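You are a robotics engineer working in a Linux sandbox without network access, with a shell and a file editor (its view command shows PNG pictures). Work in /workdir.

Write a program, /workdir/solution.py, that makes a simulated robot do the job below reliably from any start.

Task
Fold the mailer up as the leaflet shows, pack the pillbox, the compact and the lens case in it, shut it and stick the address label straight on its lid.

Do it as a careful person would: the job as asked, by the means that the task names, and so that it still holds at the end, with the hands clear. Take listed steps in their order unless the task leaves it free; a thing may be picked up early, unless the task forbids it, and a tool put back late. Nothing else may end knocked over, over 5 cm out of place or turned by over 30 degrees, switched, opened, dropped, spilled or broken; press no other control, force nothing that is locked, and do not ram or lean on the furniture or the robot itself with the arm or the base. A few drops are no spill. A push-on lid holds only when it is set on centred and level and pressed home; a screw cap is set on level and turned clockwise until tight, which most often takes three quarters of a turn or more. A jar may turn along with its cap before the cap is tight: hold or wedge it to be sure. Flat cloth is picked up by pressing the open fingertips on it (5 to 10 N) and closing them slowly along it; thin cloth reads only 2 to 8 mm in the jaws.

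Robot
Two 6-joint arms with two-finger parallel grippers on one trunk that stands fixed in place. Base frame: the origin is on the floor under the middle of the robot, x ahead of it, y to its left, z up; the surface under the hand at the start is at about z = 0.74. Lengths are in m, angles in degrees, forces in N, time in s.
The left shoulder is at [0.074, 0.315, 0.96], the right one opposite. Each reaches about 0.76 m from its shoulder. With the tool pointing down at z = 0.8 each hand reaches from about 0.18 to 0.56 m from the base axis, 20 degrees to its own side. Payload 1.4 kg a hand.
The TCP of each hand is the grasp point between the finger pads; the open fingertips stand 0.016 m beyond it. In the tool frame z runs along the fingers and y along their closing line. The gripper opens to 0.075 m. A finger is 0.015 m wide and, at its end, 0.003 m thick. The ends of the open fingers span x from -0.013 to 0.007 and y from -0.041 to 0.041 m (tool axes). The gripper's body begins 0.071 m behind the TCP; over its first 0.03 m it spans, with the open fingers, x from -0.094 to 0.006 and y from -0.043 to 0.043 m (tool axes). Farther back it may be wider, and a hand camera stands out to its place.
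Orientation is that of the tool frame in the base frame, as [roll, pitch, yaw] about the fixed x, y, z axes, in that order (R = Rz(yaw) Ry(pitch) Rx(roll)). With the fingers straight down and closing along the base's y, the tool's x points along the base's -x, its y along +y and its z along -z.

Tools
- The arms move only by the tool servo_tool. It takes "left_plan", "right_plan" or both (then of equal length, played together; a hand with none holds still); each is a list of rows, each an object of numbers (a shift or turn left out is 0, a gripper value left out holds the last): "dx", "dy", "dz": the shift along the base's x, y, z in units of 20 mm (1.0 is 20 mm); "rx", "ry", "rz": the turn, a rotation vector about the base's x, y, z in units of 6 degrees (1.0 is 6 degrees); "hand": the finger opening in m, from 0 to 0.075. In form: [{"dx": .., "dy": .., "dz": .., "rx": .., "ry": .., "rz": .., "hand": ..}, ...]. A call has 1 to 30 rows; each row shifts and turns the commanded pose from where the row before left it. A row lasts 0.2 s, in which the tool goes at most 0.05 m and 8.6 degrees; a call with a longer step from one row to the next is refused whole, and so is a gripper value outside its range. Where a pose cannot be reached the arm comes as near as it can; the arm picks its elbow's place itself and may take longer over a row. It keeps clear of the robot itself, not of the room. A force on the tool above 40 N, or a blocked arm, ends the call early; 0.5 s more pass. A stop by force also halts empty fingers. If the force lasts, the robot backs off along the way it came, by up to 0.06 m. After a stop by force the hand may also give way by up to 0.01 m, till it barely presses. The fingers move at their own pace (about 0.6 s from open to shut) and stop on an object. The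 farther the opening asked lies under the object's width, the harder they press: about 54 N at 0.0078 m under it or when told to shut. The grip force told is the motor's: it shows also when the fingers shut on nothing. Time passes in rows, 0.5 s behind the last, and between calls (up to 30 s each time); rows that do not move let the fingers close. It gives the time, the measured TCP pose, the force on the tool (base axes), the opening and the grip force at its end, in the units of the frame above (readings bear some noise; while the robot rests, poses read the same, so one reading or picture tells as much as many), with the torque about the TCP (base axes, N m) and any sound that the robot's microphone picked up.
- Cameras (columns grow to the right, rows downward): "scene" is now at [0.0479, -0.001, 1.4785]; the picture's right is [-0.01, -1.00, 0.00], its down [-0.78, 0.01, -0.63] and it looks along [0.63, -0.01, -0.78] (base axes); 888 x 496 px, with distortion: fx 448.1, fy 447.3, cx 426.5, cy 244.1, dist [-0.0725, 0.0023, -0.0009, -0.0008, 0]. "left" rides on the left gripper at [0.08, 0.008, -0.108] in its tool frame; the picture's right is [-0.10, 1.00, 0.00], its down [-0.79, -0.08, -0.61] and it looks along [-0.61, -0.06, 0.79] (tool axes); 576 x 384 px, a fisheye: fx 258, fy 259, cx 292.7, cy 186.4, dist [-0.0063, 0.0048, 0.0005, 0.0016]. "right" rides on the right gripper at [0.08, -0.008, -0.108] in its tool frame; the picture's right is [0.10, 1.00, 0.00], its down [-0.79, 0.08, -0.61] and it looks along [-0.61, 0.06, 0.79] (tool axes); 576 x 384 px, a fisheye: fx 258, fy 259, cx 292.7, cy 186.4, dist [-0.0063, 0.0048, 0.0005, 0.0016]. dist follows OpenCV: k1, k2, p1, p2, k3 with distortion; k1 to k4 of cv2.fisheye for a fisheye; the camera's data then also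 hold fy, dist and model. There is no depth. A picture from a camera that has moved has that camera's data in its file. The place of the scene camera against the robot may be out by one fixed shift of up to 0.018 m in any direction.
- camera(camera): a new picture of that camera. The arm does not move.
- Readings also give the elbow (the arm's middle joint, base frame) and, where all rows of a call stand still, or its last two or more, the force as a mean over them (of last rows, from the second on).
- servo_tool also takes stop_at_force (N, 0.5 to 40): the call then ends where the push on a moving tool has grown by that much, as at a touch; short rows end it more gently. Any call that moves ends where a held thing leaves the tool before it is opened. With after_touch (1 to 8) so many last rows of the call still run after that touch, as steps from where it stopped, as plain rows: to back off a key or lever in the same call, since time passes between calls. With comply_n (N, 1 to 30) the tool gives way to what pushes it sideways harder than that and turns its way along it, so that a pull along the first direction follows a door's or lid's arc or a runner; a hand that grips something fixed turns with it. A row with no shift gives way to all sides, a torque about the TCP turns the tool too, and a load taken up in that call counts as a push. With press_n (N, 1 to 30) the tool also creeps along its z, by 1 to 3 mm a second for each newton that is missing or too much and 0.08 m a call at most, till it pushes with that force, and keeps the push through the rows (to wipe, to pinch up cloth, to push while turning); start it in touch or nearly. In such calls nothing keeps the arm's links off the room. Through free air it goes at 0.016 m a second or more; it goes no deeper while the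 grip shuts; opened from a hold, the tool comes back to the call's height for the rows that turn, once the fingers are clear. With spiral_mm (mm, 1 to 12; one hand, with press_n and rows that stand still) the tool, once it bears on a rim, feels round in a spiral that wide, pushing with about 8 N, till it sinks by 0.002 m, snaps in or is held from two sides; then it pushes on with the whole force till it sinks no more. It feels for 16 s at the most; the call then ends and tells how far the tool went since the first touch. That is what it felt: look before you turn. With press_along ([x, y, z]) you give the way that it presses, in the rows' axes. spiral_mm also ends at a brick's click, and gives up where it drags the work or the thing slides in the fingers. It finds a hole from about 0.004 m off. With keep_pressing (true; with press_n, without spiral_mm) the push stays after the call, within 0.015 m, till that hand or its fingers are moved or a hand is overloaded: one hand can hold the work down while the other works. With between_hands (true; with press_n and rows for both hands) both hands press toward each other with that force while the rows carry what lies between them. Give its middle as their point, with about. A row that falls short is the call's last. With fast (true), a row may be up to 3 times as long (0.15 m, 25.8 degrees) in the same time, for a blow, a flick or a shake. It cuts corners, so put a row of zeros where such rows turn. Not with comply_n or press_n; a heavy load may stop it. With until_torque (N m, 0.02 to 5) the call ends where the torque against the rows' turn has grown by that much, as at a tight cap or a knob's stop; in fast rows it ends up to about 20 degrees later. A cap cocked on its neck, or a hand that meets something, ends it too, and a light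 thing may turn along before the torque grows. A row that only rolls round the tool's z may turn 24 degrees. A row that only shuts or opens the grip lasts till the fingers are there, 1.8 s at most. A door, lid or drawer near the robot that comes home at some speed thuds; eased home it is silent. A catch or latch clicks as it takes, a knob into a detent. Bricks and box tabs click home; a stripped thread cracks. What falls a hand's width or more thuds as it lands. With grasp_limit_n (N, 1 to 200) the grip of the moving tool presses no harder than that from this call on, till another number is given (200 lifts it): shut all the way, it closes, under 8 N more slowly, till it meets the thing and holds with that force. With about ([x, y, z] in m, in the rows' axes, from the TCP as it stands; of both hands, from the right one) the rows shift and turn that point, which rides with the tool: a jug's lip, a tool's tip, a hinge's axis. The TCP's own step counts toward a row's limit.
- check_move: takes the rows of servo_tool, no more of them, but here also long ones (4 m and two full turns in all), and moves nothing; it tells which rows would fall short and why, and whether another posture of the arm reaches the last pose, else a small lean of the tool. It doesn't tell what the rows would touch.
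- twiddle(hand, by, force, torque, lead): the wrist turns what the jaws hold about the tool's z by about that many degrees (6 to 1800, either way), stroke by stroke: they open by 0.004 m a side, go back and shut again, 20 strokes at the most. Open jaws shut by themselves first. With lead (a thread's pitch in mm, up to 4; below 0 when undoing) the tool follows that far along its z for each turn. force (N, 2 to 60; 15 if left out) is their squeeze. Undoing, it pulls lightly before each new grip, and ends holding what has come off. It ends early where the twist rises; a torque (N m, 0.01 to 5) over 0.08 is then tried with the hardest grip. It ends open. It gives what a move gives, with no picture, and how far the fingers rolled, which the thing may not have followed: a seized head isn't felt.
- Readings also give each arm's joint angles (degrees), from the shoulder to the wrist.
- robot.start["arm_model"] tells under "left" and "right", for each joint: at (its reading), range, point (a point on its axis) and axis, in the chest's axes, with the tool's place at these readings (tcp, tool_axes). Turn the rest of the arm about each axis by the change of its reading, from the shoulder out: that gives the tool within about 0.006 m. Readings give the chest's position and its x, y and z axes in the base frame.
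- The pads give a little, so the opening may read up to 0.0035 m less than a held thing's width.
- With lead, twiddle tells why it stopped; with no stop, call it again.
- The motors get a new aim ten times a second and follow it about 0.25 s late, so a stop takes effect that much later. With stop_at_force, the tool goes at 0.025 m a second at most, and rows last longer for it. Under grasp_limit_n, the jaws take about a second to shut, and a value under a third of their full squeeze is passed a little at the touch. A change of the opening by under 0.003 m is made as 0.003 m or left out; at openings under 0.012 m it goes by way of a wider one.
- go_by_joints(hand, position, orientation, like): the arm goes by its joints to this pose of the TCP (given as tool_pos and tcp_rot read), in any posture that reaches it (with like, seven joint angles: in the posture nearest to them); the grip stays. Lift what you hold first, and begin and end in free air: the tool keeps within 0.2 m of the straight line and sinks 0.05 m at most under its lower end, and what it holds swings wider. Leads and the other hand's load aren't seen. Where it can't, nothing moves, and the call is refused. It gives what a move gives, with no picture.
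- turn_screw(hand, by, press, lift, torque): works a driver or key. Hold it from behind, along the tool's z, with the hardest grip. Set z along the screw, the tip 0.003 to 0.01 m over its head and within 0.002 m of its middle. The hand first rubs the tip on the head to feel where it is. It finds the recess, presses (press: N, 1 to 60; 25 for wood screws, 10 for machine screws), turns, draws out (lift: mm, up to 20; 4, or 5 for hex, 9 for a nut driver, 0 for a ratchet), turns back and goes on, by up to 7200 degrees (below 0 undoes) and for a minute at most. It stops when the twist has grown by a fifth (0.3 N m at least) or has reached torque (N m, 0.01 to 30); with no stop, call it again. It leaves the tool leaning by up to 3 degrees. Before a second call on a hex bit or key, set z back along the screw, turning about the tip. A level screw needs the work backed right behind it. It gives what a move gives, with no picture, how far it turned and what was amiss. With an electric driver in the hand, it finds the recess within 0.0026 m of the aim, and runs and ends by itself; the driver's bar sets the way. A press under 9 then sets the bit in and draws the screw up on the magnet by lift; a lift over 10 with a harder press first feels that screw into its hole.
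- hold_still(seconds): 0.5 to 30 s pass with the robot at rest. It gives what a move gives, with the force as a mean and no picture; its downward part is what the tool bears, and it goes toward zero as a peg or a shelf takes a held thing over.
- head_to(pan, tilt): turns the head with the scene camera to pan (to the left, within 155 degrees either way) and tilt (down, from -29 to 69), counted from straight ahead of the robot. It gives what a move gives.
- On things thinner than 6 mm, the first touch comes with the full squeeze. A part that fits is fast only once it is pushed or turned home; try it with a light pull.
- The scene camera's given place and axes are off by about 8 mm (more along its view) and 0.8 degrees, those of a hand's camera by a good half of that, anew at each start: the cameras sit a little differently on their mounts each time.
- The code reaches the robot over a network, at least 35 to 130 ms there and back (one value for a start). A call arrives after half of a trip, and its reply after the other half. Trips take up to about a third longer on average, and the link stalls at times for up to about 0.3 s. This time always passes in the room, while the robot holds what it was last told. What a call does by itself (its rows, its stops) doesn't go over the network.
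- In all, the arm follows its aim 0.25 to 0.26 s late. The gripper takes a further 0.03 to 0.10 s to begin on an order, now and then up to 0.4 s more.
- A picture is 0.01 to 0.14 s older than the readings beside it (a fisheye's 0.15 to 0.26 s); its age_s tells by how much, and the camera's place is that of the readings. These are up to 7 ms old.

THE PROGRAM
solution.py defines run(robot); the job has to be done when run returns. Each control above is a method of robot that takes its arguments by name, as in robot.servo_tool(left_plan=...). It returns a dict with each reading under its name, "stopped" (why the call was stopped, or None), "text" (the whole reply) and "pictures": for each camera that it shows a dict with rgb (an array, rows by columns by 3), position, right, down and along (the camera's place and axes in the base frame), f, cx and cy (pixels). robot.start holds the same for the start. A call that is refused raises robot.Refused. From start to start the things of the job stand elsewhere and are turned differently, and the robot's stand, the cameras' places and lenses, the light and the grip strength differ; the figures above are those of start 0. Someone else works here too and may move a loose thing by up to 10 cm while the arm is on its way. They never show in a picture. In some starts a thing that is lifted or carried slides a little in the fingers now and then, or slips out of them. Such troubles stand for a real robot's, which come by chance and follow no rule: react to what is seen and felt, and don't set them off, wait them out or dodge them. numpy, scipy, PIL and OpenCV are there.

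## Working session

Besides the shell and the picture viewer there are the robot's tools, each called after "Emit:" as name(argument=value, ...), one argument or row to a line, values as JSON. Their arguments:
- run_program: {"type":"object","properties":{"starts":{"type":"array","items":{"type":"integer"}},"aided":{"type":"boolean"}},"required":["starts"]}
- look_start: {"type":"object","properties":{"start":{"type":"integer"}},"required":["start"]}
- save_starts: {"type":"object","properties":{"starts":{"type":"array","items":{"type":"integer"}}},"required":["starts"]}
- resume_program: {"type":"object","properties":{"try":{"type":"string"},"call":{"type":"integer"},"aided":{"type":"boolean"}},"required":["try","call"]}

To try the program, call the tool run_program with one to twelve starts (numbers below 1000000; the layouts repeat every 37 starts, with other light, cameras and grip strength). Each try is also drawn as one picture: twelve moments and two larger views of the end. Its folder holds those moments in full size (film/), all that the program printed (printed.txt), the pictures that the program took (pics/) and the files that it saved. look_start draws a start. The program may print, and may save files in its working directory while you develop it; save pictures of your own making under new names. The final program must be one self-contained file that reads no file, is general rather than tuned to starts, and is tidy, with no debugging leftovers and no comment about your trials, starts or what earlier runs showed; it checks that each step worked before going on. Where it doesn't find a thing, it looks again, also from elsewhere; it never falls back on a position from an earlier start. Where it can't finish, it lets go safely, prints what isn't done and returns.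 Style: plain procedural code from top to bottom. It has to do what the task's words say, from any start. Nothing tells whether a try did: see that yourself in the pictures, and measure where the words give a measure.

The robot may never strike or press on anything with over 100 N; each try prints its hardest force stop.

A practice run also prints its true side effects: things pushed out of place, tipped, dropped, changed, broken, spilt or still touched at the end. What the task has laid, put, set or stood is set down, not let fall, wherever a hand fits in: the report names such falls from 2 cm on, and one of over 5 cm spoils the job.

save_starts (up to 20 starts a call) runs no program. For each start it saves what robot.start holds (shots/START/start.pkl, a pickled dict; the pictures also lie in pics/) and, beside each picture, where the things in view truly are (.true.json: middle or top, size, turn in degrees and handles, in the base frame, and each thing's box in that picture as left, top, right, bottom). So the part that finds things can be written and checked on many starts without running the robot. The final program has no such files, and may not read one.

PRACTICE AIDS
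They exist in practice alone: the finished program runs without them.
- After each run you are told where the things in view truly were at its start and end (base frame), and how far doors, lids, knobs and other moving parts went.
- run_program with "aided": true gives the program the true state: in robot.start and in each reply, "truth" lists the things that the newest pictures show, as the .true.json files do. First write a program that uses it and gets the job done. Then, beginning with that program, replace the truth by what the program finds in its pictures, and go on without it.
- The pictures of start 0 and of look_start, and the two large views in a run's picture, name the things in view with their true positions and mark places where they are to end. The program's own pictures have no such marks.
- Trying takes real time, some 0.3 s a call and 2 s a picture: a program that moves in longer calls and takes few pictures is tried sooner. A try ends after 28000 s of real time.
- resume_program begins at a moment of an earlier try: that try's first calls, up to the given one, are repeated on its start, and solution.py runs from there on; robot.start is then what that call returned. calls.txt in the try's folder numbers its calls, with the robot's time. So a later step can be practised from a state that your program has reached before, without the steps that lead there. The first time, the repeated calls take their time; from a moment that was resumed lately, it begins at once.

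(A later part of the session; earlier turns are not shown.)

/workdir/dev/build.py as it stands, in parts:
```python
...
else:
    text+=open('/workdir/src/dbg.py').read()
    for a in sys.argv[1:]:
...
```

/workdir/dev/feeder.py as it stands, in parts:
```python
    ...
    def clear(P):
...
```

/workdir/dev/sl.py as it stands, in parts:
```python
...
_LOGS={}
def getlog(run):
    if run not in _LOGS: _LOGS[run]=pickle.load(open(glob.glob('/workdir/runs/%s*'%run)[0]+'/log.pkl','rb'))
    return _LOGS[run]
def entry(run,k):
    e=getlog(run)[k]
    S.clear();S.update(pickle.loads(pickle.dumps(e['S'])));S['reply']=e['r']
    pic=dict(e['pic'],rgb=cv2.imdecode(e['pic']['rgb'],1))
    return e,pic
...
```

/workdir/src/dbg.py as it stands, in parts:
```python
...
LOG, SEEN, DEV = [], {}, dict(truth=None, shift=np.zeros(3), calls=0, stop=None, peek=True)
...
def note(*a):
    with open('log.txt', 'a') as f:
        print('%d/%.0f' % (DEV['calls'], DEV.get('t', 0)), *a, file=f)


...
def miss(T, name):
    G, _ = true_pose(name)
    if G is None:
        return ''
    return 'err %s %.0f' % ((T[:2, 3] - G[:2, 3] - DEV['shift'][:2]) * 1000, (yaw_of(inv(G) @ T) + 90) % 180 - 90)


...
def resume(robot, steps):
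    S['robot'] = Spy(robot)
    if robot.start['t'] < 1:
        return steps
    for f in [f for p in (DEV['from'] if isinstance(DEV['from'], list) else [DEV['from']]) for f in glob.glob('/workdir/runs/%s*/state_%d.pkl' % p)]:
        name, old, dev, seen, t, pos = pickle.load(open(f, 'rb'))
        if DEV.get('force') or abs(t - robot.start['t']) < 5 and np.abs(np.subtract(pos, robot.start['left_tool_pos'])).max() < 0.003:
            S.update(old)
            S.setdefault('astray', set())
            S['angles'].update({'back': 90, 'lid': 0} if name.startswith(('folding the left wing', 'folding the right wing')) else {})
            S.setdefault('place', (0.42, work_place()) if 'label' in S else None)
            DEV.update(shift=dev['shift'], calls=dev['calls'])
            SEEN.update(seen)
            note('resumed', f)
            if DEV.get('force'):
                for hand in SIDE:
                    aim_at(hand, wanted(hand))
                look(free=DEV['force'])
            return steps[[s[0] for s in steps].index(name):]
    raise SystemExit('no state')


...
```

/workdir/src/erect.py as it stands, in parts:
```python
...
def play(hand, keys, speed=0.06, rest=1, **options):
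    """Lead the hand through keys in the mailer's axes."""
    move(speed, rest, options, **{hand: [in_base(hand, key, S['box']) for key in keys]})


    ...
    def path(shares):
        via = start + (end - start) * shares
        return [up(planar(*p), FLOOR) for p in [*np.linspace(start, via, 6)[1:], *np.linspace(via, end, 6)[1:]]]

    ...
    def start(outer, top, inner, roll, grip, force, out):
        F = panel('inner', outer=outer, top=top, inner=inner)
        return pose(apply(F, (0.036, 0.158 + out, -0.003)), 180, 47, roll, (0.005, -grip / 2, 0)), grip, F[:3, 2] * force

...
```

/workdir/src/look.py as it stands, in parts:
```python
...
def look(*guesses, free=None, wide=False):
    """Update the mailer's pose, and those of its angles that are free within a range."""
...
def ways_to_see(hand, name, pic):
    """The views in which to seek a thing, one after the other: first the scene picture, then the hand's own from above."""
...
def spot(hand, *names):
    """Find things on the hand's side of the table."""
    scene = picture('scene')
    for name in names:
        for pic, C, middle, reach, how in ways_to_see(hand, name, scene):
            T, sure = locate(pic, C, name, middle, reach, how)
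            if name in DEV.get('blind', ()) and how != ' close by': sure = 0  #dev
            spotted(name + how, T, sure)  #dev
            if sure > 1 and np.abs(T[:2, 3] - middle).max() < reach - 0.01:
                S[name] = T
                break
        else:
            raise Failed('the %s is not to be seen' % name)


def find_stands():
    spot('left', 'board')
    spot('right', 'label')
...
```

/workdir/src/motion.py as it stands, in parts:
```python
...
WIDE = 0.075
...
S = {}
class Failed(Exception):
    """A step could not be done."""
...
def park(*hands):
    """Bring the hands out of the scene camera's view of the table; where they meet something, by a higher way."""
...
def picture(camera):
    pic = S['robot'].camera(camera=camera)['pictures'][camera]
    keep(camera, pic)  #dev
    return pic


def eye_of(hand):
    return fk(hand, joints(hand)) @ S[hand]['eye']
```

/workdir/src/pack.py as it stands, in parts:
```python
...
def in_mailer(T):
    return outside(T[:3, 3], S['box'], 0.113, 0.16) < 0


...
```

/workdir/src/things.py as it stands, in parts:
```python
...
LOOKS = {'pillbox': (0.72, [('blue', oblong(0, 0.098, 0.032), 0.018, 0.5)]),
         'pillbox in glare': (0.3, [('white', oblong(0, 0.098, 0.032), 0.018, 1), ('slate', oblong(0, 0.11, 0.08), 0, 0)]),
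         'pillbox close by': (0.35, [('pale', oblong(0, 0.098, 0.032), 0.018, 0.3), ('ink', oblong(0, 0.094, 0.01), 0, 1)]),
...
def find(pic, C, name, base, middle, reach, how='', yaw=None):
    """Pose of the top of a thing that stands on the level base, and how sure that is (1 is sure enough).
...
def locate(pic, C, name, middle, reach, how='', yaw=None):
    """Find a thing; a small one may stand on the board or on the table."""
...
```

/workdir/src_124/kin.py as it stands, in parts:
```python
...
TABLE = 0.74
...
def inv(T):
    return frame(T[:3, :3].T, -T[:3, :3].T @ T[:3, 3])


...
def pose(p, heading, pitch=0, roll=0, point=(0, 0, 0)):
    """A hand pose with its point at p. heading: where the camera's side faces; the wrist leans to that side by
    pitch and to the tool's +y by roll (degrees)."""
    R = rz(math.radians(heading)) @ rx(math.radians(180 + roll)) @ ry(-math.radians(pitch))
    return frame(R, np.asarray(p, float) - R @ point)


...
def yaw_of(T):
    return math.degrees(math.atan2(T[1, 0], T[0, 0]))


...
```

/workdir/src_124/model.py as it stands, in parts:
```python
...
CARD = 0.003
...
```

```bash
cd /workdir && sed -i "s/'pillbox in glare': (0.3,/'pillbox in glare': (0.42,/" src/things.py && python3 - <<'E'
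p='/workdir/src/look.py'
s=open(p).read()
s=s.replace("""            raise Failed('the %s is not to be seen' % name)

""","""            raise Failed('the %s is not to be seen' % name)
        if pic is not scene:
            park(hand)

""")
open(p,'w').write(s)
E
cat > dev/t49.py <<'E'
exec(open('/workdir/dev/sl.py').read())
import re
for d in sorted(glob.glob('/workdir/runs/11[67]_*'))+sorted(glob.glob('/workdir/runs/105_*')):
    if not os.path.exists(d+'/log.pkl'): continue
    run=d.split('/')[-1];L=getlog(run)
    out=[]
    for c,name in re.findall(r'(\d+)/\d+ packed (pillbox|compact|lens case)',open(d+'/log.txt').read()):
        k=[i for i,e in enumerate(L) if e['call']==int(c)][-1]
        e,p=entry(run,k);C=S['scene']
        r,g,b=np.moveaxis(p['rgb']+1.,-1,0);tab=np.median(r[(r > 1.12 * g) & (g > 1.25 * b) & (r > 0.35 * np.percentile(r, 95))])
        T0=None;o=name[0]
        for want in (tab,216,235):
            q=dict(p,rgb=np.clip(p['rgb']*(want/tab),0,255).astype(np.uint8))
            T,s=find(q,C,name,TABLE+CARD,S['box'][:2,3],0.06,' in the mailer')
            o+=' %.1f%s'%(s,'' if in_mailer(T) else '!')
        out.append(o)
    print(run,int(tab),' | '.join(out)); _LOGS.clear()
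E
python3 dev/t49.py
```

```text
116_start1111 157 p 4.8 4.8 4.9 | c 4.3 4.0 3.0 | l 3.1 3.0 2.9
116_start1122 154 p 5.1 5.2 5.6 | c 4.8 4.5 3.3 | l 3.1 2.8 2.8
116_start1137 182 p 4.8 4.9 5.0 | c 2.7 2.6 2.5 | l 2.8 2.8 2.7
116_start1140 146 p 4.3 4.4 4.4 | c 5.3 5.4 4.9 | l 3.1 3.0 2.9
116_start1143 143 p 5.8 5.8 5.9 | c 7.1 7.0 6.2 | l 3.0 2.8 2.7
116_start1174 180 p 4.1 4.1 4.4 | c 2.3 2.2 1.8
117_start101 151 p 4.4 4.5 5.0 | c 2.8 2.7 2.5 | l 2.9 2.8 2.7
117_start1137 182 p 4.9 5.0 5.0 | c 3.1 3.1 2.9 | l 2.9 2.9 2.9
117_start1174 180 p 4.4 4.5 4.8 | c 2.8 2.6 2.1 | l 2.9 2.8 2.8
117_start138 160 p 4.8 4.9 5.2 | c 4.0 3.9 3.5 | l 2.9 2.9 2.9
117_start27 153 p 4.2 4.1 4.4 | c 3.9 3.8 3.6 | l 3.0 2.9 2.9
117_start64 148 p 4.2 4.5 4.8 | c 3.7 3.6 3.4 | l 2.8 2.8 2.9
105_start150 158 p 4.3 4.2 4.4 | c 4.5 4.1 3.2 | l 3.1 3.1 2.9
105_start160 143 p 3.8 3.8 4.4 | c 4.9 4.6 4.0 | l 3.1 2.9 2.8
105_start161 139 p 5.4 5.4 5.8 | c 6.6 6.5 6.2 | l 3.3 3.0 2.9
105_start162 143 p 5.2 5.2 5.4 | c 5.3 5.1 4.4 | l 3.0 2.9 2.9
105_start163 154 p 5.4 5.4 5.4 | c 5.5 5.2 3.8 | l 3.2 3.0 2.8
105_start164 134 p 5.8 5.8 5.7 | c 5.6 5.4 4.8 | l 3.2 3.0 2.9
105_start165 157 p 4.3 4.3 4.6 | c 4.9 4.6 3.9 | l 3.2 3.0 2.9
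105_start166 127 p 4.9 5.0 5.5 | c 5.3 5.0 4.4 | l 3.2 3.0 2.9
105_start167 153 p 6.1 6.1 6.0 | c 5.9 5.7 4.8 | l 3.0 2.8 2.7
105_start168 125 p 6.0 6.0 6.0 | c 5.5 4.6 3.3 | l 3.4 3.2 3.0
105_start169 153 p 6.2 6.2 6.2 | c 5.7 5.5 4.4 | l 3.2 3.0 2.9
105_start170 179 p 5.3 5.3 5.3 | c 5.4 5.3 4.6 | l 3.1 2.8 2.7
```

```bash
cd /workdir && grep -n "on the lid" -B6 -A14 src/label.py | sed -n 1,75p; cat > dev/t50.py <<'E'
exec(open('/workdir/dev/sl.py').read())
import re
R_={}
for d in sorted(glob.glob('/workdir/runs/11[67]_*'))+sorted(glob.glob('/workdir/runs/105_*')):
    if not os.path.exists(d+'/log.pkl'): continue
    run=d.split('/')[-1];L=getlog(run)
    seen={}
    for c,name in re.findall(r'(\d+)/\d+ spot (board|label|compact|lens case)',open(d+'/log.txt').read()): seen[name]=c
    for name,c in list(seen.items())+[('lid',None)]:
        k=[i for i,e in enumerate(L) if e['call']==int(c)][-1] if c else len(L)-1
        e,p=entry(run,k);C=S['scene']
        if name=='lid' and S['angles'].get('lid',0)<80: continue
        r,g,b=np.moveaxis(p['rgb']+1.,-1,0);tab=np.median(r[(r > 1.12 * g) & (g > 1.25 * b) & (r > 0.35 * np.percentile(r, 95))])
        row=[];T0=None
        for want in (tab,216,235):
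            q=dict(p,rgb=np.clip(p['rgb']*(want/tab),0,255).astype(np.uint8))
            if name=='lid': T,s=find(q,C,'label',TABLE+0.066-0.075,S['box'][:2,3],0.06,' on the lid')
            else:
                _,_,m,re_,how=next(ways_to_see('right' if name=='label' else 'left',name,q));T,s=locate(q,C,name,m,re_)
            T0=T if T0 is None else T0
            row+=[s,np.linalg.norm(T[:2,3]-T0[:2,3])*1000]
        R_.setdefault(name,[]).append(row)
    _LOGS.clear()
for n,a in R_.items():
    a=np.array(a);print(n,len(a),'least',a[:,::2].min(0).round(2).tolist(),'shift',a[:,1::2].max(0))
E
python3 dev/t50.py
```

```text
17-    rows = (((-12, -0.034, 0.05, 0.04), (-3, -0.034, 0.012, 0.04), (0, -0.034, -0.013, 0.04)), ((0, -0.002, -0.013, 0.04),),
18-            ((0, -0.001, -0.005, 0.018), (0, 0, 0, 0.0)), ((0, 0.005, 0.02, 0.0), (0, 0.015, 0.045, 0.0), (-8, 0.02, 0.1, 0.0)))
19-    return [[(L @ pinch(heading, pitch, lean + more, x, z, gap), gap) for more, x, z, gap in part] for part in rows]
20-
21-
22-def lay_key(B, held, slope, z=0.0, x=0.0, gap=0.0):
23:    """The hand, which has the pose held on the label, with the label's far end on the lid and the rest of it rising
24-    at a slope."""
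25-    edge = apply(held, [(-0.013, 0, 0), (0.007, 0, 0)])[:, 0].max()
26-    a, length = math.radians(slope), 0.045 - edge
27-    chord = length * (1 - 0.07 * (1 - slope / 49) ** 2)
28-    tilt = frame(ry(math.pi / 4), (0.0485 + x - chord * math.cos(a), LABEL_Y, LID_TOP + z + length * math.sin(a)))
29-    return B @ tilt @ frame(None, (-edge, 0, gap / 2)) @ held, gap
30-
31-
32-def best_pinch(L):
33-    """The heading, pitch and lean with which the right hand reaches the label on the feeder, and where the mailer
34-    has to stand for the hand to lay the label on."""
35-    ways = [(270, pitch) for pitch in (-10, 0, -18, 10)] + [(90, -22), (90, -30)]
36-    choices = itertools.product(enumerate(ways), enumerate((45, 38, 31)), enumerate((S['box'], NEAR_RIGHT_HAND)))
37-    for (_, way), (_, lean), (_, B) in sorted(choices, key=lambda c: c[0][0] + 1.5 * c[1][0] + 2.2 * c[2][0]):
--
108-    park('left')
109-    move(right=[at(3, 0.06, -0.05, 0.012)])
110-    park('right')
111-
112-
113-def label_on_lid():
114:    """The label's pose in the mailer's axes, or None if it is not on the lid. A lid that has come up is first pressed home."""
115-    look(free={'lid': (70, 93), 'tuck': (85, 110)})
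116-    if S['angles']['lid'] < 86:
117-        shut()
118-    base = FLOOR + LID_TOP - STANDS['label'][0]
119:    T, sure = find(picture('scene'), S['scene'], 'label', base, S['box'][:2, 3], 0.06, ' on the lid')
120-    note('on lid %.2f' % sure, (inv(S['box']) @ T)[:2, 3] * 1000, '%.1f' % yaw_of(inv(S['box']) @ T), miss(T, 'address label'))  #dev
121-    return inv(S['box']) @ T if sure > 1 else None
122-
123-
124-def press_label(L):
125-    """Press the label on all along, with both fingertips."""
126-    hand = 'left' if (S['box'] @ L)[1, 3] > 0 else 'right'
127-    for along, high in ((0.034, 0.05), (0.012, 0.01), (-0.01, 0.01), (-0.032, 0.01)):
128-        x, y, _ = apply(L, (along, 0, 0))
129-        T = pose((np.clip(x, -0.045, 0.045), y * SIDE[hand], LID_TOP + 0.001), 180, 25, 0, PADS)
130-        move(**{hand: (up(wanted(hand), 0.01), None, NO_PUSH)})
131-        play(hand, [(up(T, high), 0.036), up(T, 0.008)], 0.15)
132-        play(hand, [T, (None, None, (0, 0, -12))], 0.04, 3)
133-    ease_off(hand)
--
137-def stick_label():
138-    park('left', 'right')
139-    if not S.get('peeled') or label_on_lid() is None:
140-        lay_label(peel_label())
141-    L = label_on_lid()
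142-    if L is None:
143:        raise Failed('the label is not on the lid')
144-    press_label(L)
145-    L = label_on_lid()
146-    if L is None or abs(yaw_of(L)) > 10:
147:        raise Failed('the label is not straight on the lid')
board 24 least [2.43, 2.44, 2.46] shift [0.  1.4 3.2]
label 24 least [1.64, 1.59, 1.49] shift [0.  4.1 4.1]
compact 24 least [3.16, 2.94, 2.36] shift [0. 0. 1.]
lens case 24 least [1.51, 1.36, 1.27] shift [0.  1.4 1.4]
lid 17 least [3.53, 0.64, 0.48] shift [ 0.  52.2 46. ]
```

```bash
cd /workdir && python3 - <<'E'
p='/workdir/src/label.py'
s=open(p).read()
a=s.index("    T, sure = find(picture('scene'), S['scene'], 'label', base"); b=s.index('def press_label')
s=s[:a]+'''    T, sure = find(picture('scene'), S['scene'], 'label', base, S['box'][:2, 3], 0.06, ' on the lid')
    note('on lid %.2f' % sure, (inv(S['box']) @ T)[:2, 3] * 1000, '%.1f' % yaw_of(inv(S['box']) @ T), miss(T, 'address label'))  #dev
    if 'label' in DEV.get('blind', ()): sure = 0  #dev
    if sure < 2:
        hand = 'left' if S['box'][1, 3] > 0 else 'right'
        play(hand, [(pose((0.05, 0.0, 0.14), 170, 25), WIDE)], 0.18, 3)
        nearer = find(picture(hand), eye_of(hand), 'label', base, S['box'][:2, 3], 0.06, ' on the lid')
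        T, sure = max((T, sure), nearer, key=lambda seen: seen[1])
        note('on lid close by %.2f' % sure, (inv(S['box']) @ T)[:2, 3] * 1000, '%.1f' % yaw_of(inv(S['box']) @ T), miss(T, 'address label'))  #dev
        park(hand)
    return inv(S['box']) @ T if sure > 1 else None


'''+s[b:]
open(p,'w').write(s)
p='/workdir/src/dbg.py'
s=open(p).read()
s=s.replace("""    if robot.start['t'] < 1:
        return steps
""","""    if robot.start['t'] < 1:
        if DEV.get('some') and round(robot.start['left_tool_pos'][0] * 1e4) % DEV['some'] == 0:
            DEV['blind'] = ('pillbox', 'compact', 'lens case', 'label', 'board')
            note('BLIND')
        return steps
""")
open(p,'w').write(s)
E
python3 dev/build.py "DEV['peek']=False" "DEV['some']=3"
```

```text
2372 lines
```

Emit:
run_program(
  starts=[1214,1210,1300,1301,1302,1303,1304,1305],
  aided=true,
)

```text
start 1214: the program ran to its end; ended at 1281 s after 698 calls; force stops 0; side effects: none; picture: runs/132_start1214/film.png
truly, at the start (base frame, m): mailer middle [0.437, 0.011, 0.741], turned -103.0 degrees; pillbox middle [0.65, 0.249, 0.759], turned -167.0 degrees; mailer inside top [0.441, 0.01, 0.743], turned -103.0 degrees; compact middle [0.632, 0.327, 0.758], turned -167.0 degrees; lens case middle [0.613, 0.405, 0.758], turned -167.0 degrees; address label middle [0.429, -0.353, 0.815], turned -90.0 degrees; mailer right front ear middle [0.328, -0.077, 0.741], turned to -0.0 degrees (shut 90.0, open 0.0); mailer right outer wall middle [0.411, -0.106, 0.741], turned to -0.0 degrees (shut 90.0, open 0.0); mailer right wall top middle [0.403, -0.14, 0.741], turned to 0.0 degrees (shut 90.0, open 0.0); mailer right inner wall middle [0.396, -0.173, 0.741],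 turned to 0.0 degrees (shut 90.0, open 0.0); mailer front wall middle [0.352, 0.03, 0.741], turned to 0.0 degrees (shut 90.0, open 0.0); mailer right back ear middle [0.498, -0.115, 0.741], turned to 0.0 degrees (shut 90.0, open 0.0); mailer back wall middle [0.523, -0.008, 0.741], turned to -0.0 degrees (shut 90.0, open 0.0); mailer left front ear middle [0.377, 0.137, 0.741], turned to -0.0 degrees (shut 90.0, open 0.0); mailer left outer wall middle [0.463, 0.128, 0.741], turned to -0.0 degrees (shut 90.0, open 0.0); mailer right lid wing middle [0.586, -0.125, 0.741], turned to 0.0 degrees (shut 90.0, open 0.0)
truly, at the end (base frame, m): lens case middle [0.423, -0.038, 0.751], turned 90.0 degrees; address label middle [0.438, -0.019, 0.807], turned -92.0 degrees; label feeder middle [0.467, -0.353, 0.777], turned -90.0 degrees; mailer right wall top middle [0.436, -0.091, 0.805], turned to 84.2 degrees (shut 90.0, open 0.0); mailer left wall top middle [0.439, 0.08, 0.805], turned to 87.1 degrees (shut 90.0, open 0.0); mailer right outer wall middle [0.436, -0.094, 0.773], turned to 89.6 degrees (shut 90.0, open 0.0); mailer right lid wing middle [0.436, -0.081, 0.782], turned to 92.7 degrees (shut 90.0, open 0.0); mailer right inner wall middle [0.436, -0.087, 0.774], turned to 95.2 degrees (shut 90.0, open 0.0); mailer left outer wall middle [0.439, 0.083, 0.773], turned to 89.6 degrees (shut 90.0, open 0.0); mailer left inner wall middle [0.439, 0.076, 0.774], turned to 92.3 degrees (shut 90.0, open 0.0)
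truly, parts that move: mailer right front ear turns from 90 (shut) to 0 (open) degrees: -0 at the start, -74.1 to 163.9 on the way, 89.5 at the end; mailer right outer wall turns from 90 (shut) to 0 (open) degrees: -0 at the start, -1.4 to 90.4 on the way, 89.6 at the end; mailer right wall top turns from 90 (shut) to 0 (open) degrees: 0 at the start, -2.9 to 87 on the way, 84.2 at the end; mailer right inner wall turns from 90 (shut) to 0 (open) degrees: 0 at the start, 0 to 131.4 on the way, 95.2 at the end; mailer front wall turns from 90 (shut) to 0 (open) degrees: 0 at the start, -38.7 to 159.9 on the way, 89.4 at the end; mailer right back ear turns from 90 (shut) to 0 (open) degrees: 0 at the start, -0.1 to 162.7 on the way, 89.5 at the end; mailer back wall turns from 90 (shut) to 0 (open) degrees: -0 at the start, -0.3 to 114.9 on the way, 90.9 at the end; mailer left front ear turns from 90 (shut) to 0 (open) degrees: -0 at the start, -74.1 to 165.9 on the way, 89.5 at the end
The mailer is packed, shut and labelled.

start 1210: the program ran to its end; ended at 1247 s after 680 calls; force stops 0; side effects: none; picture: runs/132_start1210/film.png
truly, at the start (base frame, m): mailer middle [0.43, 0.071, 0.741], turned -126.0 degrees; pillbox middle [0.371, 0.472, 0.759], turned 72.0 degrees; mailer inside top [0.433, 0.068, 0.743], turned -126.0 degrees; compact middle [0.447, 0.447, 0.758], turned 72.0 degrees; lens case middle [0.523, 0.423, 0.758], turned 72.0 degrees; address label middle [0.488, -0.301, 0.815], turned -100.0 degrees; lost property board middle [0.452, 0.446, 0.745], turned 72.0 degrees; mailer right front ear middle [0.295, 0.032, 0.741], turned to -0.0 degrees (shut 90.0, open 0.0); mailer right inner wall middle [0.319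, -0.083, 0.741], turned to 0.0 degrees (shut 90.0, open 0.0); mailer right wall top middle [0.339, -0.055, 0.741], turned to 0.0 degrees (shut 90.0, open 0.0); mailer right outer wall middle [0.36, -0.027, 0.741], turned to -0.0 degrees (shut 90.0, open 0.0); mailer right back ear middle [0.436, -0.069, 0.741], turned to 0.0 degrees (shut 90.0, open 0.0); mailer left front ear middle [0.424, 0.21, 0.741], turned to -0.0 degrees (shut 90.0, open 0.0); mailer front wall middle [0.359, 0.122, 0.741], turned to 0.0 degrees (shut 90.0, open 0.0); mailer back wall middle [0.501, 0.019, 0.741], turned to -0.0 degrees (shut 90.0, open 0.0); mailer left inner wall middle [0.54, 0.224, 0.741], turned to 0.0 degrees (shut 90.0, open 0.0)
truly, at the end (base frame, m): mailer middle [0.436, 0.046, 0.741], turned -92.0 degrees; pillbox middle [0.371, 0.472, 0.759], turned 72.0 degrees; mailer inside top [0.44, 0.046, 0.743], turned -92.0 degrees; compact middle [0.447, 0.447, 0.758], turned 72.0 degrees; lens case middle [0.523, 0.423, 0.758], turned 72.0 degrees; address label middle [0.488, -0.301, 0.815], turned -100.0 degrees; lost property board middle [0.452, 0.446, 0.745], turned 72.0 degrees; label feeder middle [0.525, -0.307, 0.777], turned -100.0 degrees; mailer left lid wing middle [0.497, 0.144, 0.86], turned to -0.7 degrees (shut 90.0, open 0.0); mailer left wall top middle [0.439, 0.131, 0.805], turned to 86.9 degrees (shut 90.0, open 0.0); mailer left outer wall middle [0.439, 0.135, 0.773], turned to 89.6 degrees (shut 90.0, open 0.0); mailer left inner wall middle [0.439, 0.127, 0.774], turned to 92.4 degrees (shut 90.0, open 0.0); mailer tuck flap middle [0.494, 0.044, 0.942], turned to 0.1 degrees (shut 90.0, open 0.0); mailer right lid wing middle [0.489, -0.056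, 0.86], turned to -0.6 degrees (shut 90.0, open 0.0); mailer lid middle [0.493, 0.044, 0.859], turned to -0.8 degrees (shut 90.0, open 0.0)
truly, parts that move: mailer right front ear turns from 90 (shut) to 0 (open) degrees: -0 at the start, -73.4 to 168.2 on the way, 89.5 at the end; mailer right inner wall turns from 90 (shut) to 0 (open) degrees: 0 at the start, 0 to 129 on the way, 93.9 at the end; mailer right wall top turns from 90 (shut) to 0 (open) degrees: 0 at the start, -2.9 to 88 on the way, 85.4 at the end; mailer right outer wall turns from 90 (shut) to 0 (open) degrees: -0 at the start, -1.3 to 90.4 on the way, 89.6 at the end; mailer right back ear turns from 90 (shut) to 0 (open) degrees: 0 at the start, 0 to 162.8 on the way, 89.5 at the end; mailer left front ear turns from 90 (shut) to 0 (open) degrees: -0 at the start, -73.4 to 165.3 on the way, 89.5 at the end; mailer front wall turns from 90 (shut) to 0 (open) degrees: 0 at the start, -37.6 to 159.7 on the way, 89.3 at the end; mailer back wall turns from 90 (shut) to 0 (open) degrees: -0 at the start, -0.4 to 118.2 on the way, 90 at the end
Stopped at packing the pillbox: the pillbox was moved.
Not done: packing the pillbox, packing the compact, packing the lens case, folding the left wing in, folding the right wing in, shutting the lid, sticking the label on.

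start 1300: the program ran to its end; ended at 1261 s after 703 calls; force stops 0; side effects: none; picture: runs/132_start1300/film.png
truly, at the start (base frame, m): mailer middle [0.413, -0.009, 0.741], turned -66.0 degrees; pillbox middle [0.539, 0.242, 0.759], turned -146.0 degrees; mailer inside top [0.417, -0.008, 0.743], turned -66.0 degrees; compact middle [0.494, 0.308, 0.758], turned -146.0 degrees; lens case middle [0.45, 0.375, 0.758], turned -146.0 degrees; address label middle [0.376, -0.458, 0.815], turned -82.0 degrees; mailer front wall middle [0.333, -0.044, 0.741], turned to 0.0 degrees (shut 90.0, open 0.0); mailer right front ear middle [0.378, -0.145, 0.741], turned to -0.0 degrees (shut 90.0, open 0.0); mailer right outer wall middle [0.461, -0.119, 0.741], turned to -0.0 degrees (shut 90.0, open 0.0); mailer right wall top middle [0.475, -0.151, 0.741], turned to 0.0 degrees (shut 90.0, open 0.0); mailer left front ear middle [0.29, 0.057, 0.741], turned to -0.0 degrees (shut 90.0, open 0.0); mailer right inner wall middle [0.489, -0.183, 0.741], turned to 0.0 degrees (shut 90.0, open 0.0); mailer left outer wall middle [0.365, 0.101, 0.741], turned to -0.0 degrees (shut 90.0, open 0.0); mailer back wall middle [0.494, 0.026, 0.741], turned to -0.0 degrees (shut 90.0, open 0.0); mailer right back ear middle [0.537, -0.075, 0.741], turned to 0.0 degrees (shut 90.0, open 0.0); mailer left wall top middle [0.351, 0.133, 0.741], turned to 0.0 degrees (shut 90.0, open 0.0)
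truly, at the end (base frame, m): lens case middle [0.414, -0.057, 0.751], turned 93.0 degrees; address label middle [0.429, -0.045, 0.804], turned -88.0 degrees; label feeder middle [0.414, -0.452, 0.777], turned -82.0 degrees; lost property board middle [0.492, 0.312, 0.745], turned -146.0 degrees; mailer right wall top middle [0.43, -0.11, 0.805], turned to 86.2 degrees (shut 90.0, open 0.0); mailer right outer wall middle [0.43, -0.113, 0.773], turned to 89.6 degrees (shut 90.0, open 0.0); mailer right inner wall middle [0.429, -0.106, 0.774], turned to 93.2 degrees (shut 90.0, open 0.0); mailer left wall top middle [0.423, 0.06, 0.805], turned to 86.5 degrees (shut 90.0, open 0.0)
truly, parts that move: mailer front wall turns from 90 (shut) to 0 (open) degrees: 0 at the start, -45.8 to 159.6 on the way, 89.4 at the end; mailer right front ear turns from 90 (shut) to 0 (open) degrees: -0 at the start, -73.3 to 166.6 on the way, 89.5 at the end; mailer right outer wall turns from 90 (shut) to 0 (open) degrees: -0 at the start, -2.2 to 90.4 on the way, 89.6 at the end; mailer right wall top turns from 90 (shut) to 0 (open) degrees: 0 at the start, -2.7 to 88.7 on the way, 86.2 at the end; mailer left front ear turns from 90 (shut) to 0 (open) degrees: -0 at the start, -73.3 to 164.6 on the way, 89.5 at the end; mailer right inner wall turns from 90 (shut) to 0 (open) degrees: 0 at the start, 0 to 131.8 on the way, 93.2 at the end; mailer left outer wall turns from 90 (shut) to 0 (open) degrees: -0 at the start, -2.2 to 90.5 on the way, 89.6 at the end; mailer back wall turns from 90 (shut) to 0 (open) degrees: -0 at the start, -0.1 to 138.7 on the way, 90.9 at the end
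The mailer is packed, shut and labelled.

start 1301: the program ran to its end; ended at 1312 s after 728 calls; force stops 0; side effects: none; picture: runs/132_start1301/film.png
truly, at the start (base frame, m): mailer middle [0.439, 0.063, 0.741], turned -96.0 degrees; pillbox middle [0.456, 0.541, 0.759], turned -14.0 degrees; mailer inside top [0.443, 0.063, 0.743], turned -96.0 degrees; compact middle [0.438, 0.464, 0.758], turned -14.0 degrees; lens case middle [0.419, 0.386, 0.758], turned -14.0 degrees; address label middle [0.539, -0.284, 0.815], turned -123.0 degrees; label feeder middle [0.571, -0.305, 0.777], turned -123.0 degrees; lost property board middle [0.436, 0.459, 0.745], turned -14.0 degrees; mailer right inner wall middle [0.419, -0.125, 0.741], turned to 0.0 degrees (shut 90.0, open 0.0); mailer right wall top middle [0.423, -0.091, 0.741], turned to 0.0 degrees (shut 90.0, open 0.0); mailer right front ear middle [0.341, -0.037, 0.741], turned to -0.0 degrees (shut 90.0, open 0.0); mailer right outer wall middle [0.426, -0.056, 0.741], turned to -0.0 degrees (shut 90.0, open 0.0); mailer right back ear middle [0.514, -0.056, 0.741], turned to 0.0 degrees (shut 90.0, open 0.0)
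truly, at the end (base frame, m): address label middle [0.424, 0.061, 0.805], turned -89.0 degrees; lost property board middle [0.436, 0.459, 0.745], turned -14.0 degrees; mailer left wall top middle [0.424, 0.159, 0.805], turned to 86.7 degrees (shut 90.0, open 0.0); mailer left front ear middle [0.392, 0.159, 0.772], turned to 89.5 degrees (shut 90.0, open 0.0); mailer left outer wall middle [0.424, 0.163, 0.773], turned to 89.6 degrees (shut 90.0, open 0.0); mailer left lid wing middle [0.424, 0.15, 0.781], turned to 92.5 degrees (shut 90.0, open 0.0); mailer left inner wall middle [0.424, 0.155, 0.774], turned to 92.7 degrees (shut 90.0, open 0.0); label feeder middle [0.571, -0.305, 0.777], turned -123.0 degrees; mailer lid middle [0.425, 0.074, 0.804], turned to 89.9 degrees (shut 90.0, open 0.0); mailer tuck flap middle [0.37, 0.074, 0.775], turned to 89.7 degrees (shut 90.0, open 0.0); mailer front wall middle [0.367, 0.074, 0.773], turned to 89.4 degrees (shut 90.0, open 0.0)
truly, parts that move: mailer right inner wall turns from 90 (shut) to 0 (open) degrees: 0 at the start, 0 to 135.9 on the way, 94 at the end; mailer right wall top turns from 90 (shut) to 0 (open) degrees: 0 at the start, -3 to 87.9 on the way, 85.3 at the end; mailer right front ear turns from 90 (shut) to 0 (open) degrees: -0 at the start, -76.5 to 169 on the way, 89.5 at the end; mailer right outer wall turns from 90 (shut) to 0 (open) degrees: -0 at the start, -2 to 90.5 on the way, 89.6 at the end; mailer right back ear turns from 90 (shut) to 0 (open) degrees: 0 at the start, -0.1 to 162.7 on the way, 89.5 at the end; mailer left inner wall turns from 90 (shut) to 0 (open) degrees: 0 at the start, 0 to 139.1 on the way, 92.7 at the end; mailer left front ear turns from 90 (shut) to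 0 (open) degrees: -0 at the start, -76.5 to 168 on the way, 89.5 at the end; mailer left wall top turns from 90 (shut) to 0 (open) degrees: 0 at the start, -2.8 to 87.8 on the way, 86.7 at the end
The mailer is packed, shut and labelled.

start 1302: the program ran to its end; ended at 1271 s after 702 calls; force stops 0; side effects: none; picture: runs/132_start1302/film.png
truly, at the start (base frame, m): mailer middle [0.45, -0.112, 0.741], turned -117.0 degrees; pillbox middle [0.629, 0.223, 0.759], turned -167.0 degrees; mailer inside top [0.454, -0.114, 0.743], turned -117.0 degrees; compact middle [0.611, 0.301, 0.758], turned -167.0 degrees; lens case middle [0.593, 0.379, 0.758], turned -167.0 degrees; address label middle [0.465, -0.418, 0.815], turned -115.0 degrees; label feeder middle [0.499, -0.434, 0.777], turned -115.0 degrees; mailer right inner wall middle [0.363, -0.28, 0.741], turned to 0.0 degrees (shut 90.0, open 0.0); mailer right wall top middle [0.379, -0.249, 0.741], turned to 0.0 degrees (shut 90.0, open 0.0); mailer right outer wall middle [0.395, -0.219, 0.741], turned to -0.0 degrees (shut 90.0, open 0.0); mailer right front ear middle [0.323, -0.17, 0.741], turned to -0.0 degrees (shut 90.0, open 0.0); mailer right back ear middle [0.477, -0.249, 0.741], turned to 0.0 degrees (shut 90.0, open 0.0); mailer right lid wing middle [0.559, -0.281, 0.741], turned to 0.0 degrees (shut 90.0, open 0.0)
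truly, at the end (base frame, m): lens case middle [0.406, -0.046, 0.751], turned 88.0 degrees; address label middle [0.425, -0.034, 0.805], turned -91.0 degrees; label feeder middle [0.5, -0.434, 0.777], turned -115.0 degrees; mailer right wall top middle [0.423, -0.097, 0.805], turned to 85.5 degrees (shut 90.0, open 0.0); mailer left wall top middle [0.426, 0.073, 0.805], turned to 86.3 degrees (shut 90.0, open 0.0); mailer right outer wall middle [0.423, -0.101, 0.773], turned to 89.6 degrees (shut 90.0, open 0.0); mailer left outer wall middle [0.426, 0.076, 0.773], turned to 89.6 degrees (shut 90.0, open 0.0); mailer right lid wing middle [0.424, -0.089, 0.78], turned to 91.1 degrees (shut 90.0, open 0.0); mailer right inner wall middle [0.423, -0.094, 0.774], turned to 93.8 degrees (shut 90.0, open 0.0); lost property board middle [0.61, 0.306, 0.745], turned -167.0 degrees; mailer left inner wall middle [0.426, 0.069, 0.774], turned to 93.0 degrees (shut 90.0, open 0.0)
truly, parts that move: mailer right inner wall turns from 90 (shut) to 0 (open) degrees: 0 at the start, 0 to 131.6 on the way, 93.8 at the end; mailer right wall top turns from 90 (shut) to 0 (open) degrees: 0 at the start, -2.3 to 88.1 on the way, 85.5 at the end; mailer right outer wall turns from 90 (shut) to 0 (open) degrees: -0 at the start, -1.5 to 90.4 on the way, 89.6 at the end; mailer right front ear turns from 90 (shut) to 0 (open) degrees: -0 at the start, -75.3 to 171 on the way, 89.5 at the end; mailer right back ear turns from 90 (shut) to 0 (open) degrees: 0 at the start, 0 to 160.9 on the way, 89.5 at the end; mailer right lid wing turns from 90 (shut) to 0 (open) degrees: 0 at the start, -0.2 to 162.5 on the way, 91.1 at the end; mailer left front ear turns from 90 (shut) to 0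 (open) degrees: -0 at the start, -75.3 to 162.5 on the way, 89.5 at the end; mailer front wall turns from 90 (shut) to 0 (open) degrees: 0 at the start, -39 to 160.2 on the way, 89.4 at the end
The mailer is packed, shut and labelled.

start 1303: the program ran to its end; ended at 1431 s after 835 calls; force stops 0; side effects: none; picture: runs/132_start1303/film.png
truly, at the start (base frame, m): mailer middle [0.451, 0.025, 0.741], turned -104.0 degrees; pillbox middle [0.613, 0.478, 0.759], turned 16.0 degrees; mailer inside top [0.455, 0.024, 0.743], turned -104.0 degrees; compact middle [0.635, 0.401, 0.758], turned 16.0 degrees; lens case middle [0.657, 0.324, 0.758], turned 16.0 degrees; address label middle [0.535, -0.304, 0.815], turned -102.0 degrees; mailer right inner wall middle [0.404, -0.159, 0.741], turned to 0.0 degrees (shut 90.0, open 0.0); label feeder middle [0.572, -0.312, 0.777], turned -102.0 degrees; mailer right wall top middle [0.413, -0.125, 0.741], turned to 0.0 degrees (shut 90.0, open 0.0); mailer right outer wall middle [0.421, -0.092, 0.741], turned to -0.0 degrees (shut 90.0, open 0.0); mailer right front ear middle [0.34, -0.061, 0.741], turned to -0.0 degrees (shut 90.0, open 0.0); mailer right back ear middle [0.508, -0.103, 0.741], turned to 0.0 degrees (shut 90.0, open 0.0)
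truly, at the end (base frame, m): mailer middle [0.41, 0.05, 0.741], turned -89.0 degrees; mailer inside top [0.414, 0.05, 0.743], turned -89.0 degrees; address label middle [0.411, 0.027, 0.805], turned -90.0 degrees; mailer left wall top middle [0.409, 0.135, 0.805], turned to 87.1 degrees (shut 90.0, open 0.0); label feeder middle [0.572, -0.312, 0.777], turned -101.0 degrees; mailer left front ear middle [0.377, 0.134, 0.772], turned to 89.5 degrees (shut 90.0, open 0.0); mailer left outer wall middle [0.409, 0.138, 0.773], turned to 89.6 degrees (shut 90.0, open 0.0); mailer left inner wall middle [0.409, 0.131, 0.774], turned to 92.2 degrees (shut 90.0, open 0.0); mailer left lid wing middle [0.41, 0.125, 0.779], turned to 93.1 degrees (shut 90.0, open 0.0); mailer right wall top middle [0.411, -0.036, 0.805], turned to 85.6 degrees (shut 90.0, open 0.0); mailer lid middle [0.41, 0.05, 0.802], turned to 91.2 degrees (shut 90.0, open 0.0)
truly, parts that move: mailer right inner wall turns from 90 (shut) to 0 (open) degrees: 0 at the start, 0 to 136.7 on the way, 93.7 at the end; mailer right wall top turns from 90 (shut) to 0 (open) degrees: 0 at the start, -2.9 to 87.9 on the way, 85.6 at the end; mailer right outer wall turns from 90 (shut) to 0 (open) degrees: -0 at the start, -2.2 to 90.5 on the way, 89.6 at the end; mailer right front ear turns from 90 (shut) to 0 (open) degrees: -0 at the start, -75.4 to 168.2 on the way, 89.5 at the end; mailer right back ear turns from 90 (shut) to 0 (open) degrees: 0 at the start, -0.1 to 165.5 on the way, 89.5 at the end; mailer left front ear turns from 90 (shut) to 0 (open) degrees: -0 at the start, -75.4 to 168.3 on the way, 89.5 at the end; mailer left inner wall turns from 90 (shut) to 0 (open) degrees: 0 at the start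, -0.1 to 135.6 on the way, 92.2 at the end; mailer left wall top turns from 90 (shut) to 0 (open) degrees: 0 at the start, -3.1 to 88.2 on the way, 87.1 at the end
Stopped at sticking the label on: the label is not to be seen.
Not done: sticking the label on.

start 1304: the program ran to its end; ended at 1250 s after 703 calls; force stops 0; side effects: none; picture: runs/132_start1304/film.png
truly, at the start (base frame, m): mailer middle [0.4, -0.105, 0.741], turned -96.0 degrees; pillbox middle [0.618, 0.364, 0.759], turned -34.0 degrees; mailer inside top [0.404, -0.106, 0.743], turned -96.0 degrees; compact middle [0.574, 0.298, 0.758], turned -34.0 degrees; lens case middle [0.529, 0.231, 0.758], turned -34.0 degrees; address label middle [0.395, -0.475, 0.815], turned -82.0 degrees; mailer front wall middle [0.313, -0.096, 0.741], turned to 0.0 degrees (shut 90.0, open 0.0); mailer right front ear middle [0.302, -0.205, 0.741], turned to -0.0 degrees (shut 90.0, open 0.0); mailer left front ear middle [0.325, 0.013, 0.741], turned to -0.0 degrees (shut 90.0, open 0.0); mailer right outer wall middle [0.387, -0.225, 0.741], turned to -0.0 degrees (shut 90.0, open 0.0); mailer left outer wall middle [0.413, 0.014, 0.741], turned to -0.0 degrees (shut 90.0, open 0.0); mailer back wall middle [0.487, -0.115, 0.741], turned to -0.0 degrees (shut 90.0, open 0.0); mailer right wall top middle [0.383, -0.259, 0.741], turned to 0.0 degrees (shut 90.0, open 0.0); mailer left wall top middle [0.416, 0.049, 0.741], turned to 0.0 degrees (shut 90.0, open 0.0); mailer right back ear middle [0.474, -0.224, 0.741], turned to 0.0 degrees (shut 90.0, open 0.0); mailer right inner wall middle [0.379, -0.293, 0.741], turned to 0.0 degrees (shut 90.0, open 0.0)
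truly, at the end (base frame, m): mailer middle [0.434, -0.046, 0.741], turned -89.0 degrees; lens case middle [0.42, -0.079, 0.751], turned -87.0 degrees; address label middle [0.434, -0.065, 0.804], turned -90.0 degrees; label feeder middle [0.432, -0.47, 0.777], turned -82.0 degrees; mailer right wall top middle [0.435, -0.131, 0.805], turned to 86.3 degrees (shut 90.0, open 0.0); mailer right front ear middle [0.404, -0.132, 0.772], turned to 89.5 degrees (shut 90.0, open 0.0); mailer right outer wall middle [0.435, -0.135, 0.773], turned to 89.6 degrees (shut 90.0, open 0.0); mailer right inner wall middle [0.435, -0.127, 0.774], turned to 93.0 degrees (shut 90.0, open 0.0); mailer right lid wing middle [0.436, -0.122, 0.779], turned to 93.4 degrees (shut 90.0, open 0.0); mailer right back ear middle [0.466, -0.131, 0.771], turned to 89.5 degrees (shut 90.0, open 0.0); mailer lid middle [0.434, -0.046, 0.802], turned to 91.5 degrees (shut 90.0, open 0.0); lost property board middle [0.571, 0.294, 0.745], turned -34.0 degrees; mailer front wall middle [0.377, -0.047, 0.773], turned to 89.4 degrees (shut 90.0, open 0.0); mailer tuck flap middle [0.38, -0.047, 0.772], turned to 88.1 degrees (shut 90.0, open 0.0)
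truly, parts that move: mailer front wall turns from 90 (shut) to 0 (open) degrees: 0 at the start, -40.1 to 159.9 on the way, 89.4 at the end; mailer right front ear turns from 90 (shut) to 0 (open) degrees: -0 at the start, -74.2 to 171.4 on the way, 89.5 at the end; mailer left front ear turns from 90 (shut) to 0 (open) degrees: -0 at the start, -74.2 to 166.3 on the way, 89.5 at the end; mailer right outer wall turns from 90 (shut) to 0 (open) degrees: -0 at the start, -2.6 to 90.4 on the way, 89.6 at the end; mailer left outer wall turns from 90 (shut) to 0 (open) degrees: -0 at the start, -2.6 to 90.5 on the way, 89.6 at the end; mailer back wall turns from 90 (shut) to 0 (open) degrees: -0 at the start, -0.1 to 137.7 on the way, 90.9 at the end; mailer right wall top turns from 90 (shut) to 0 (open) degrees: 0 at the start, -2.8 to 88.9 on the way, 86.3 at the end; mailer left wall top turns from 90 (shut) to 0 (open) degrees: 0 at the start, -3 to 88.4 on the way, 87.3 at the end
The mailer is packed, shut and labelled.

start 1305: the program ran to its end; ended at 1331 s after 733 calls; force stops 0; side effects: none; picture: runs/132_start1305/film.png
truly, at the start (base frame, m): mailer middle [0.463, -0.09, 0.741], turned -149.0 degrees; pillbox middle [0.598, 0.348, 0.759], turned -10.0 degrees; mailer inside top [0.465, -0.093, 0.743], turned -149.0 degrees; compact middle [0.584, 0.27, 0.758], turned -10.0 degrees; lens case middle [0.569, 0.191, 0.758], turned -10.0 degrees; address label middle [0.424, -0.521, 0.815], turned -98.0 degrees; label feeder middle [0.461, -0.526, 0.777], turned -98.0 degrees; mailer right lid wing middle [0.466, -0.291, 0.741], turned to 0.0 degrees (shut 90.0, open 0.0); mailer right inner wall middle [0.3,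 -0.187, 0.741], turned to 0.0 degrees (shut 90.0, open 0.0); mailer right back ear middle [0.413, -0.22, 0.741], turned to 0.0 degrees (shut 90.0, open 0.0); mailer right wall top middle [0.33, -0.169, 0.741], turned to 0.0 degrees (shut 90.0, open 0.0); mailer right outer wall middle [0.36, -0.151, 0.741], turned to -0.0 degrees (shut 90.0, open 0.0); mailer lid middle [0.552, -0.24, 0.741], turned to -0.0 degrees (shut 90.0, open 0.0); mailer tuck flap middle [0.595, -0.31, 0.741], turned to -0.0 degrees (shut 90.0, open 0.0); lost property board middle [0.583, 0.265, 0.745], turned -10.0 degrees; mailer back wall middle [0.508, -0.165, 0.741], turned to -0.0 degrees (shut 90.0, open 0.0)
truly, at the end (base frame, m): mailer middle [0.42, -0.018, 0.741], turned -89.0 degrees; pillbox middle [0.456, -0.016, 0.752], turned -89.0 degrees; lens case middle [0.404, -0.045, 0.751], turned -90.0 degrees; address label middle [0.417, -0.034, 0.804], turned -90.0 degrees; label feeder middle [0.461, -0.526, 0.777], turned -98.0 degrees; mailer right wall top middle [0.421, -0.103, 0.805], turned to 85.7 degrees (shut 90.0, open 0.0); mailer right outer wall middle [0.421, -0.106, 0.773], turned to 89.6 degrees (shut 90.0, open 0.0); mailer right inner wall middle [0.421, -0.099, 0.774], turned to 93.6 degrees (shut 90.0, open 0.0); mailer right back ear middle [0.452, -0.102, 0.771], turned to 89.5 degrees (shut 90.0, open 0.0); mailer left wall top middle [0.418, 0.068, 0.805], turned to 86.0 degrees (shut 90.0, open 0.0); lost property board middle [0.583, 0.265, 0.745], turned -10.0 degrees
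truly, parts that move: mailer right lid wing turns from 90 (shut) to 0 (open) degrees: 0 at the start, 0 to 167.9 on the way, 93.7 at the end; mailer right inner wall turns from 90 (shut) to 0 (open) degrees: 0 at the start, -0.2 to 124.3 on the way, 93.6 at the end; mailer right back ear turns from 90 (shut) to 0 (open) degrees: 0 at the start, -0.1 to 165.8 on the way, 89.5 at the end; mailer right wall top turns from 90 (shut) to 0 (open) degrees: 0 at the start, -2.8 to 88.1 on the way, 85.7 at the end; mailer right outer wall turns from 90 (shut) to 0 (open) degrees: -0 at the start, -1.5 to 90.4 on the way, 89.6 at the end; mailer lid turns from 90 (shut) to 0 (open) degrees: -0 at the start, -1.4 to 91.5 on the way, 91 at the end; mailer tuck flap turns from 90 (shut) to 0 (open) degrees: -0 at the start, -0.2 to 132.9 on the way, 88.3 at the end; mailer back wall turns from 90 (shut) to 0 (open) degrees: -0 at the start, -0.1 to 136.9 on the way, 90.9 at the end
The mailer is packed, shut and labelled.
```

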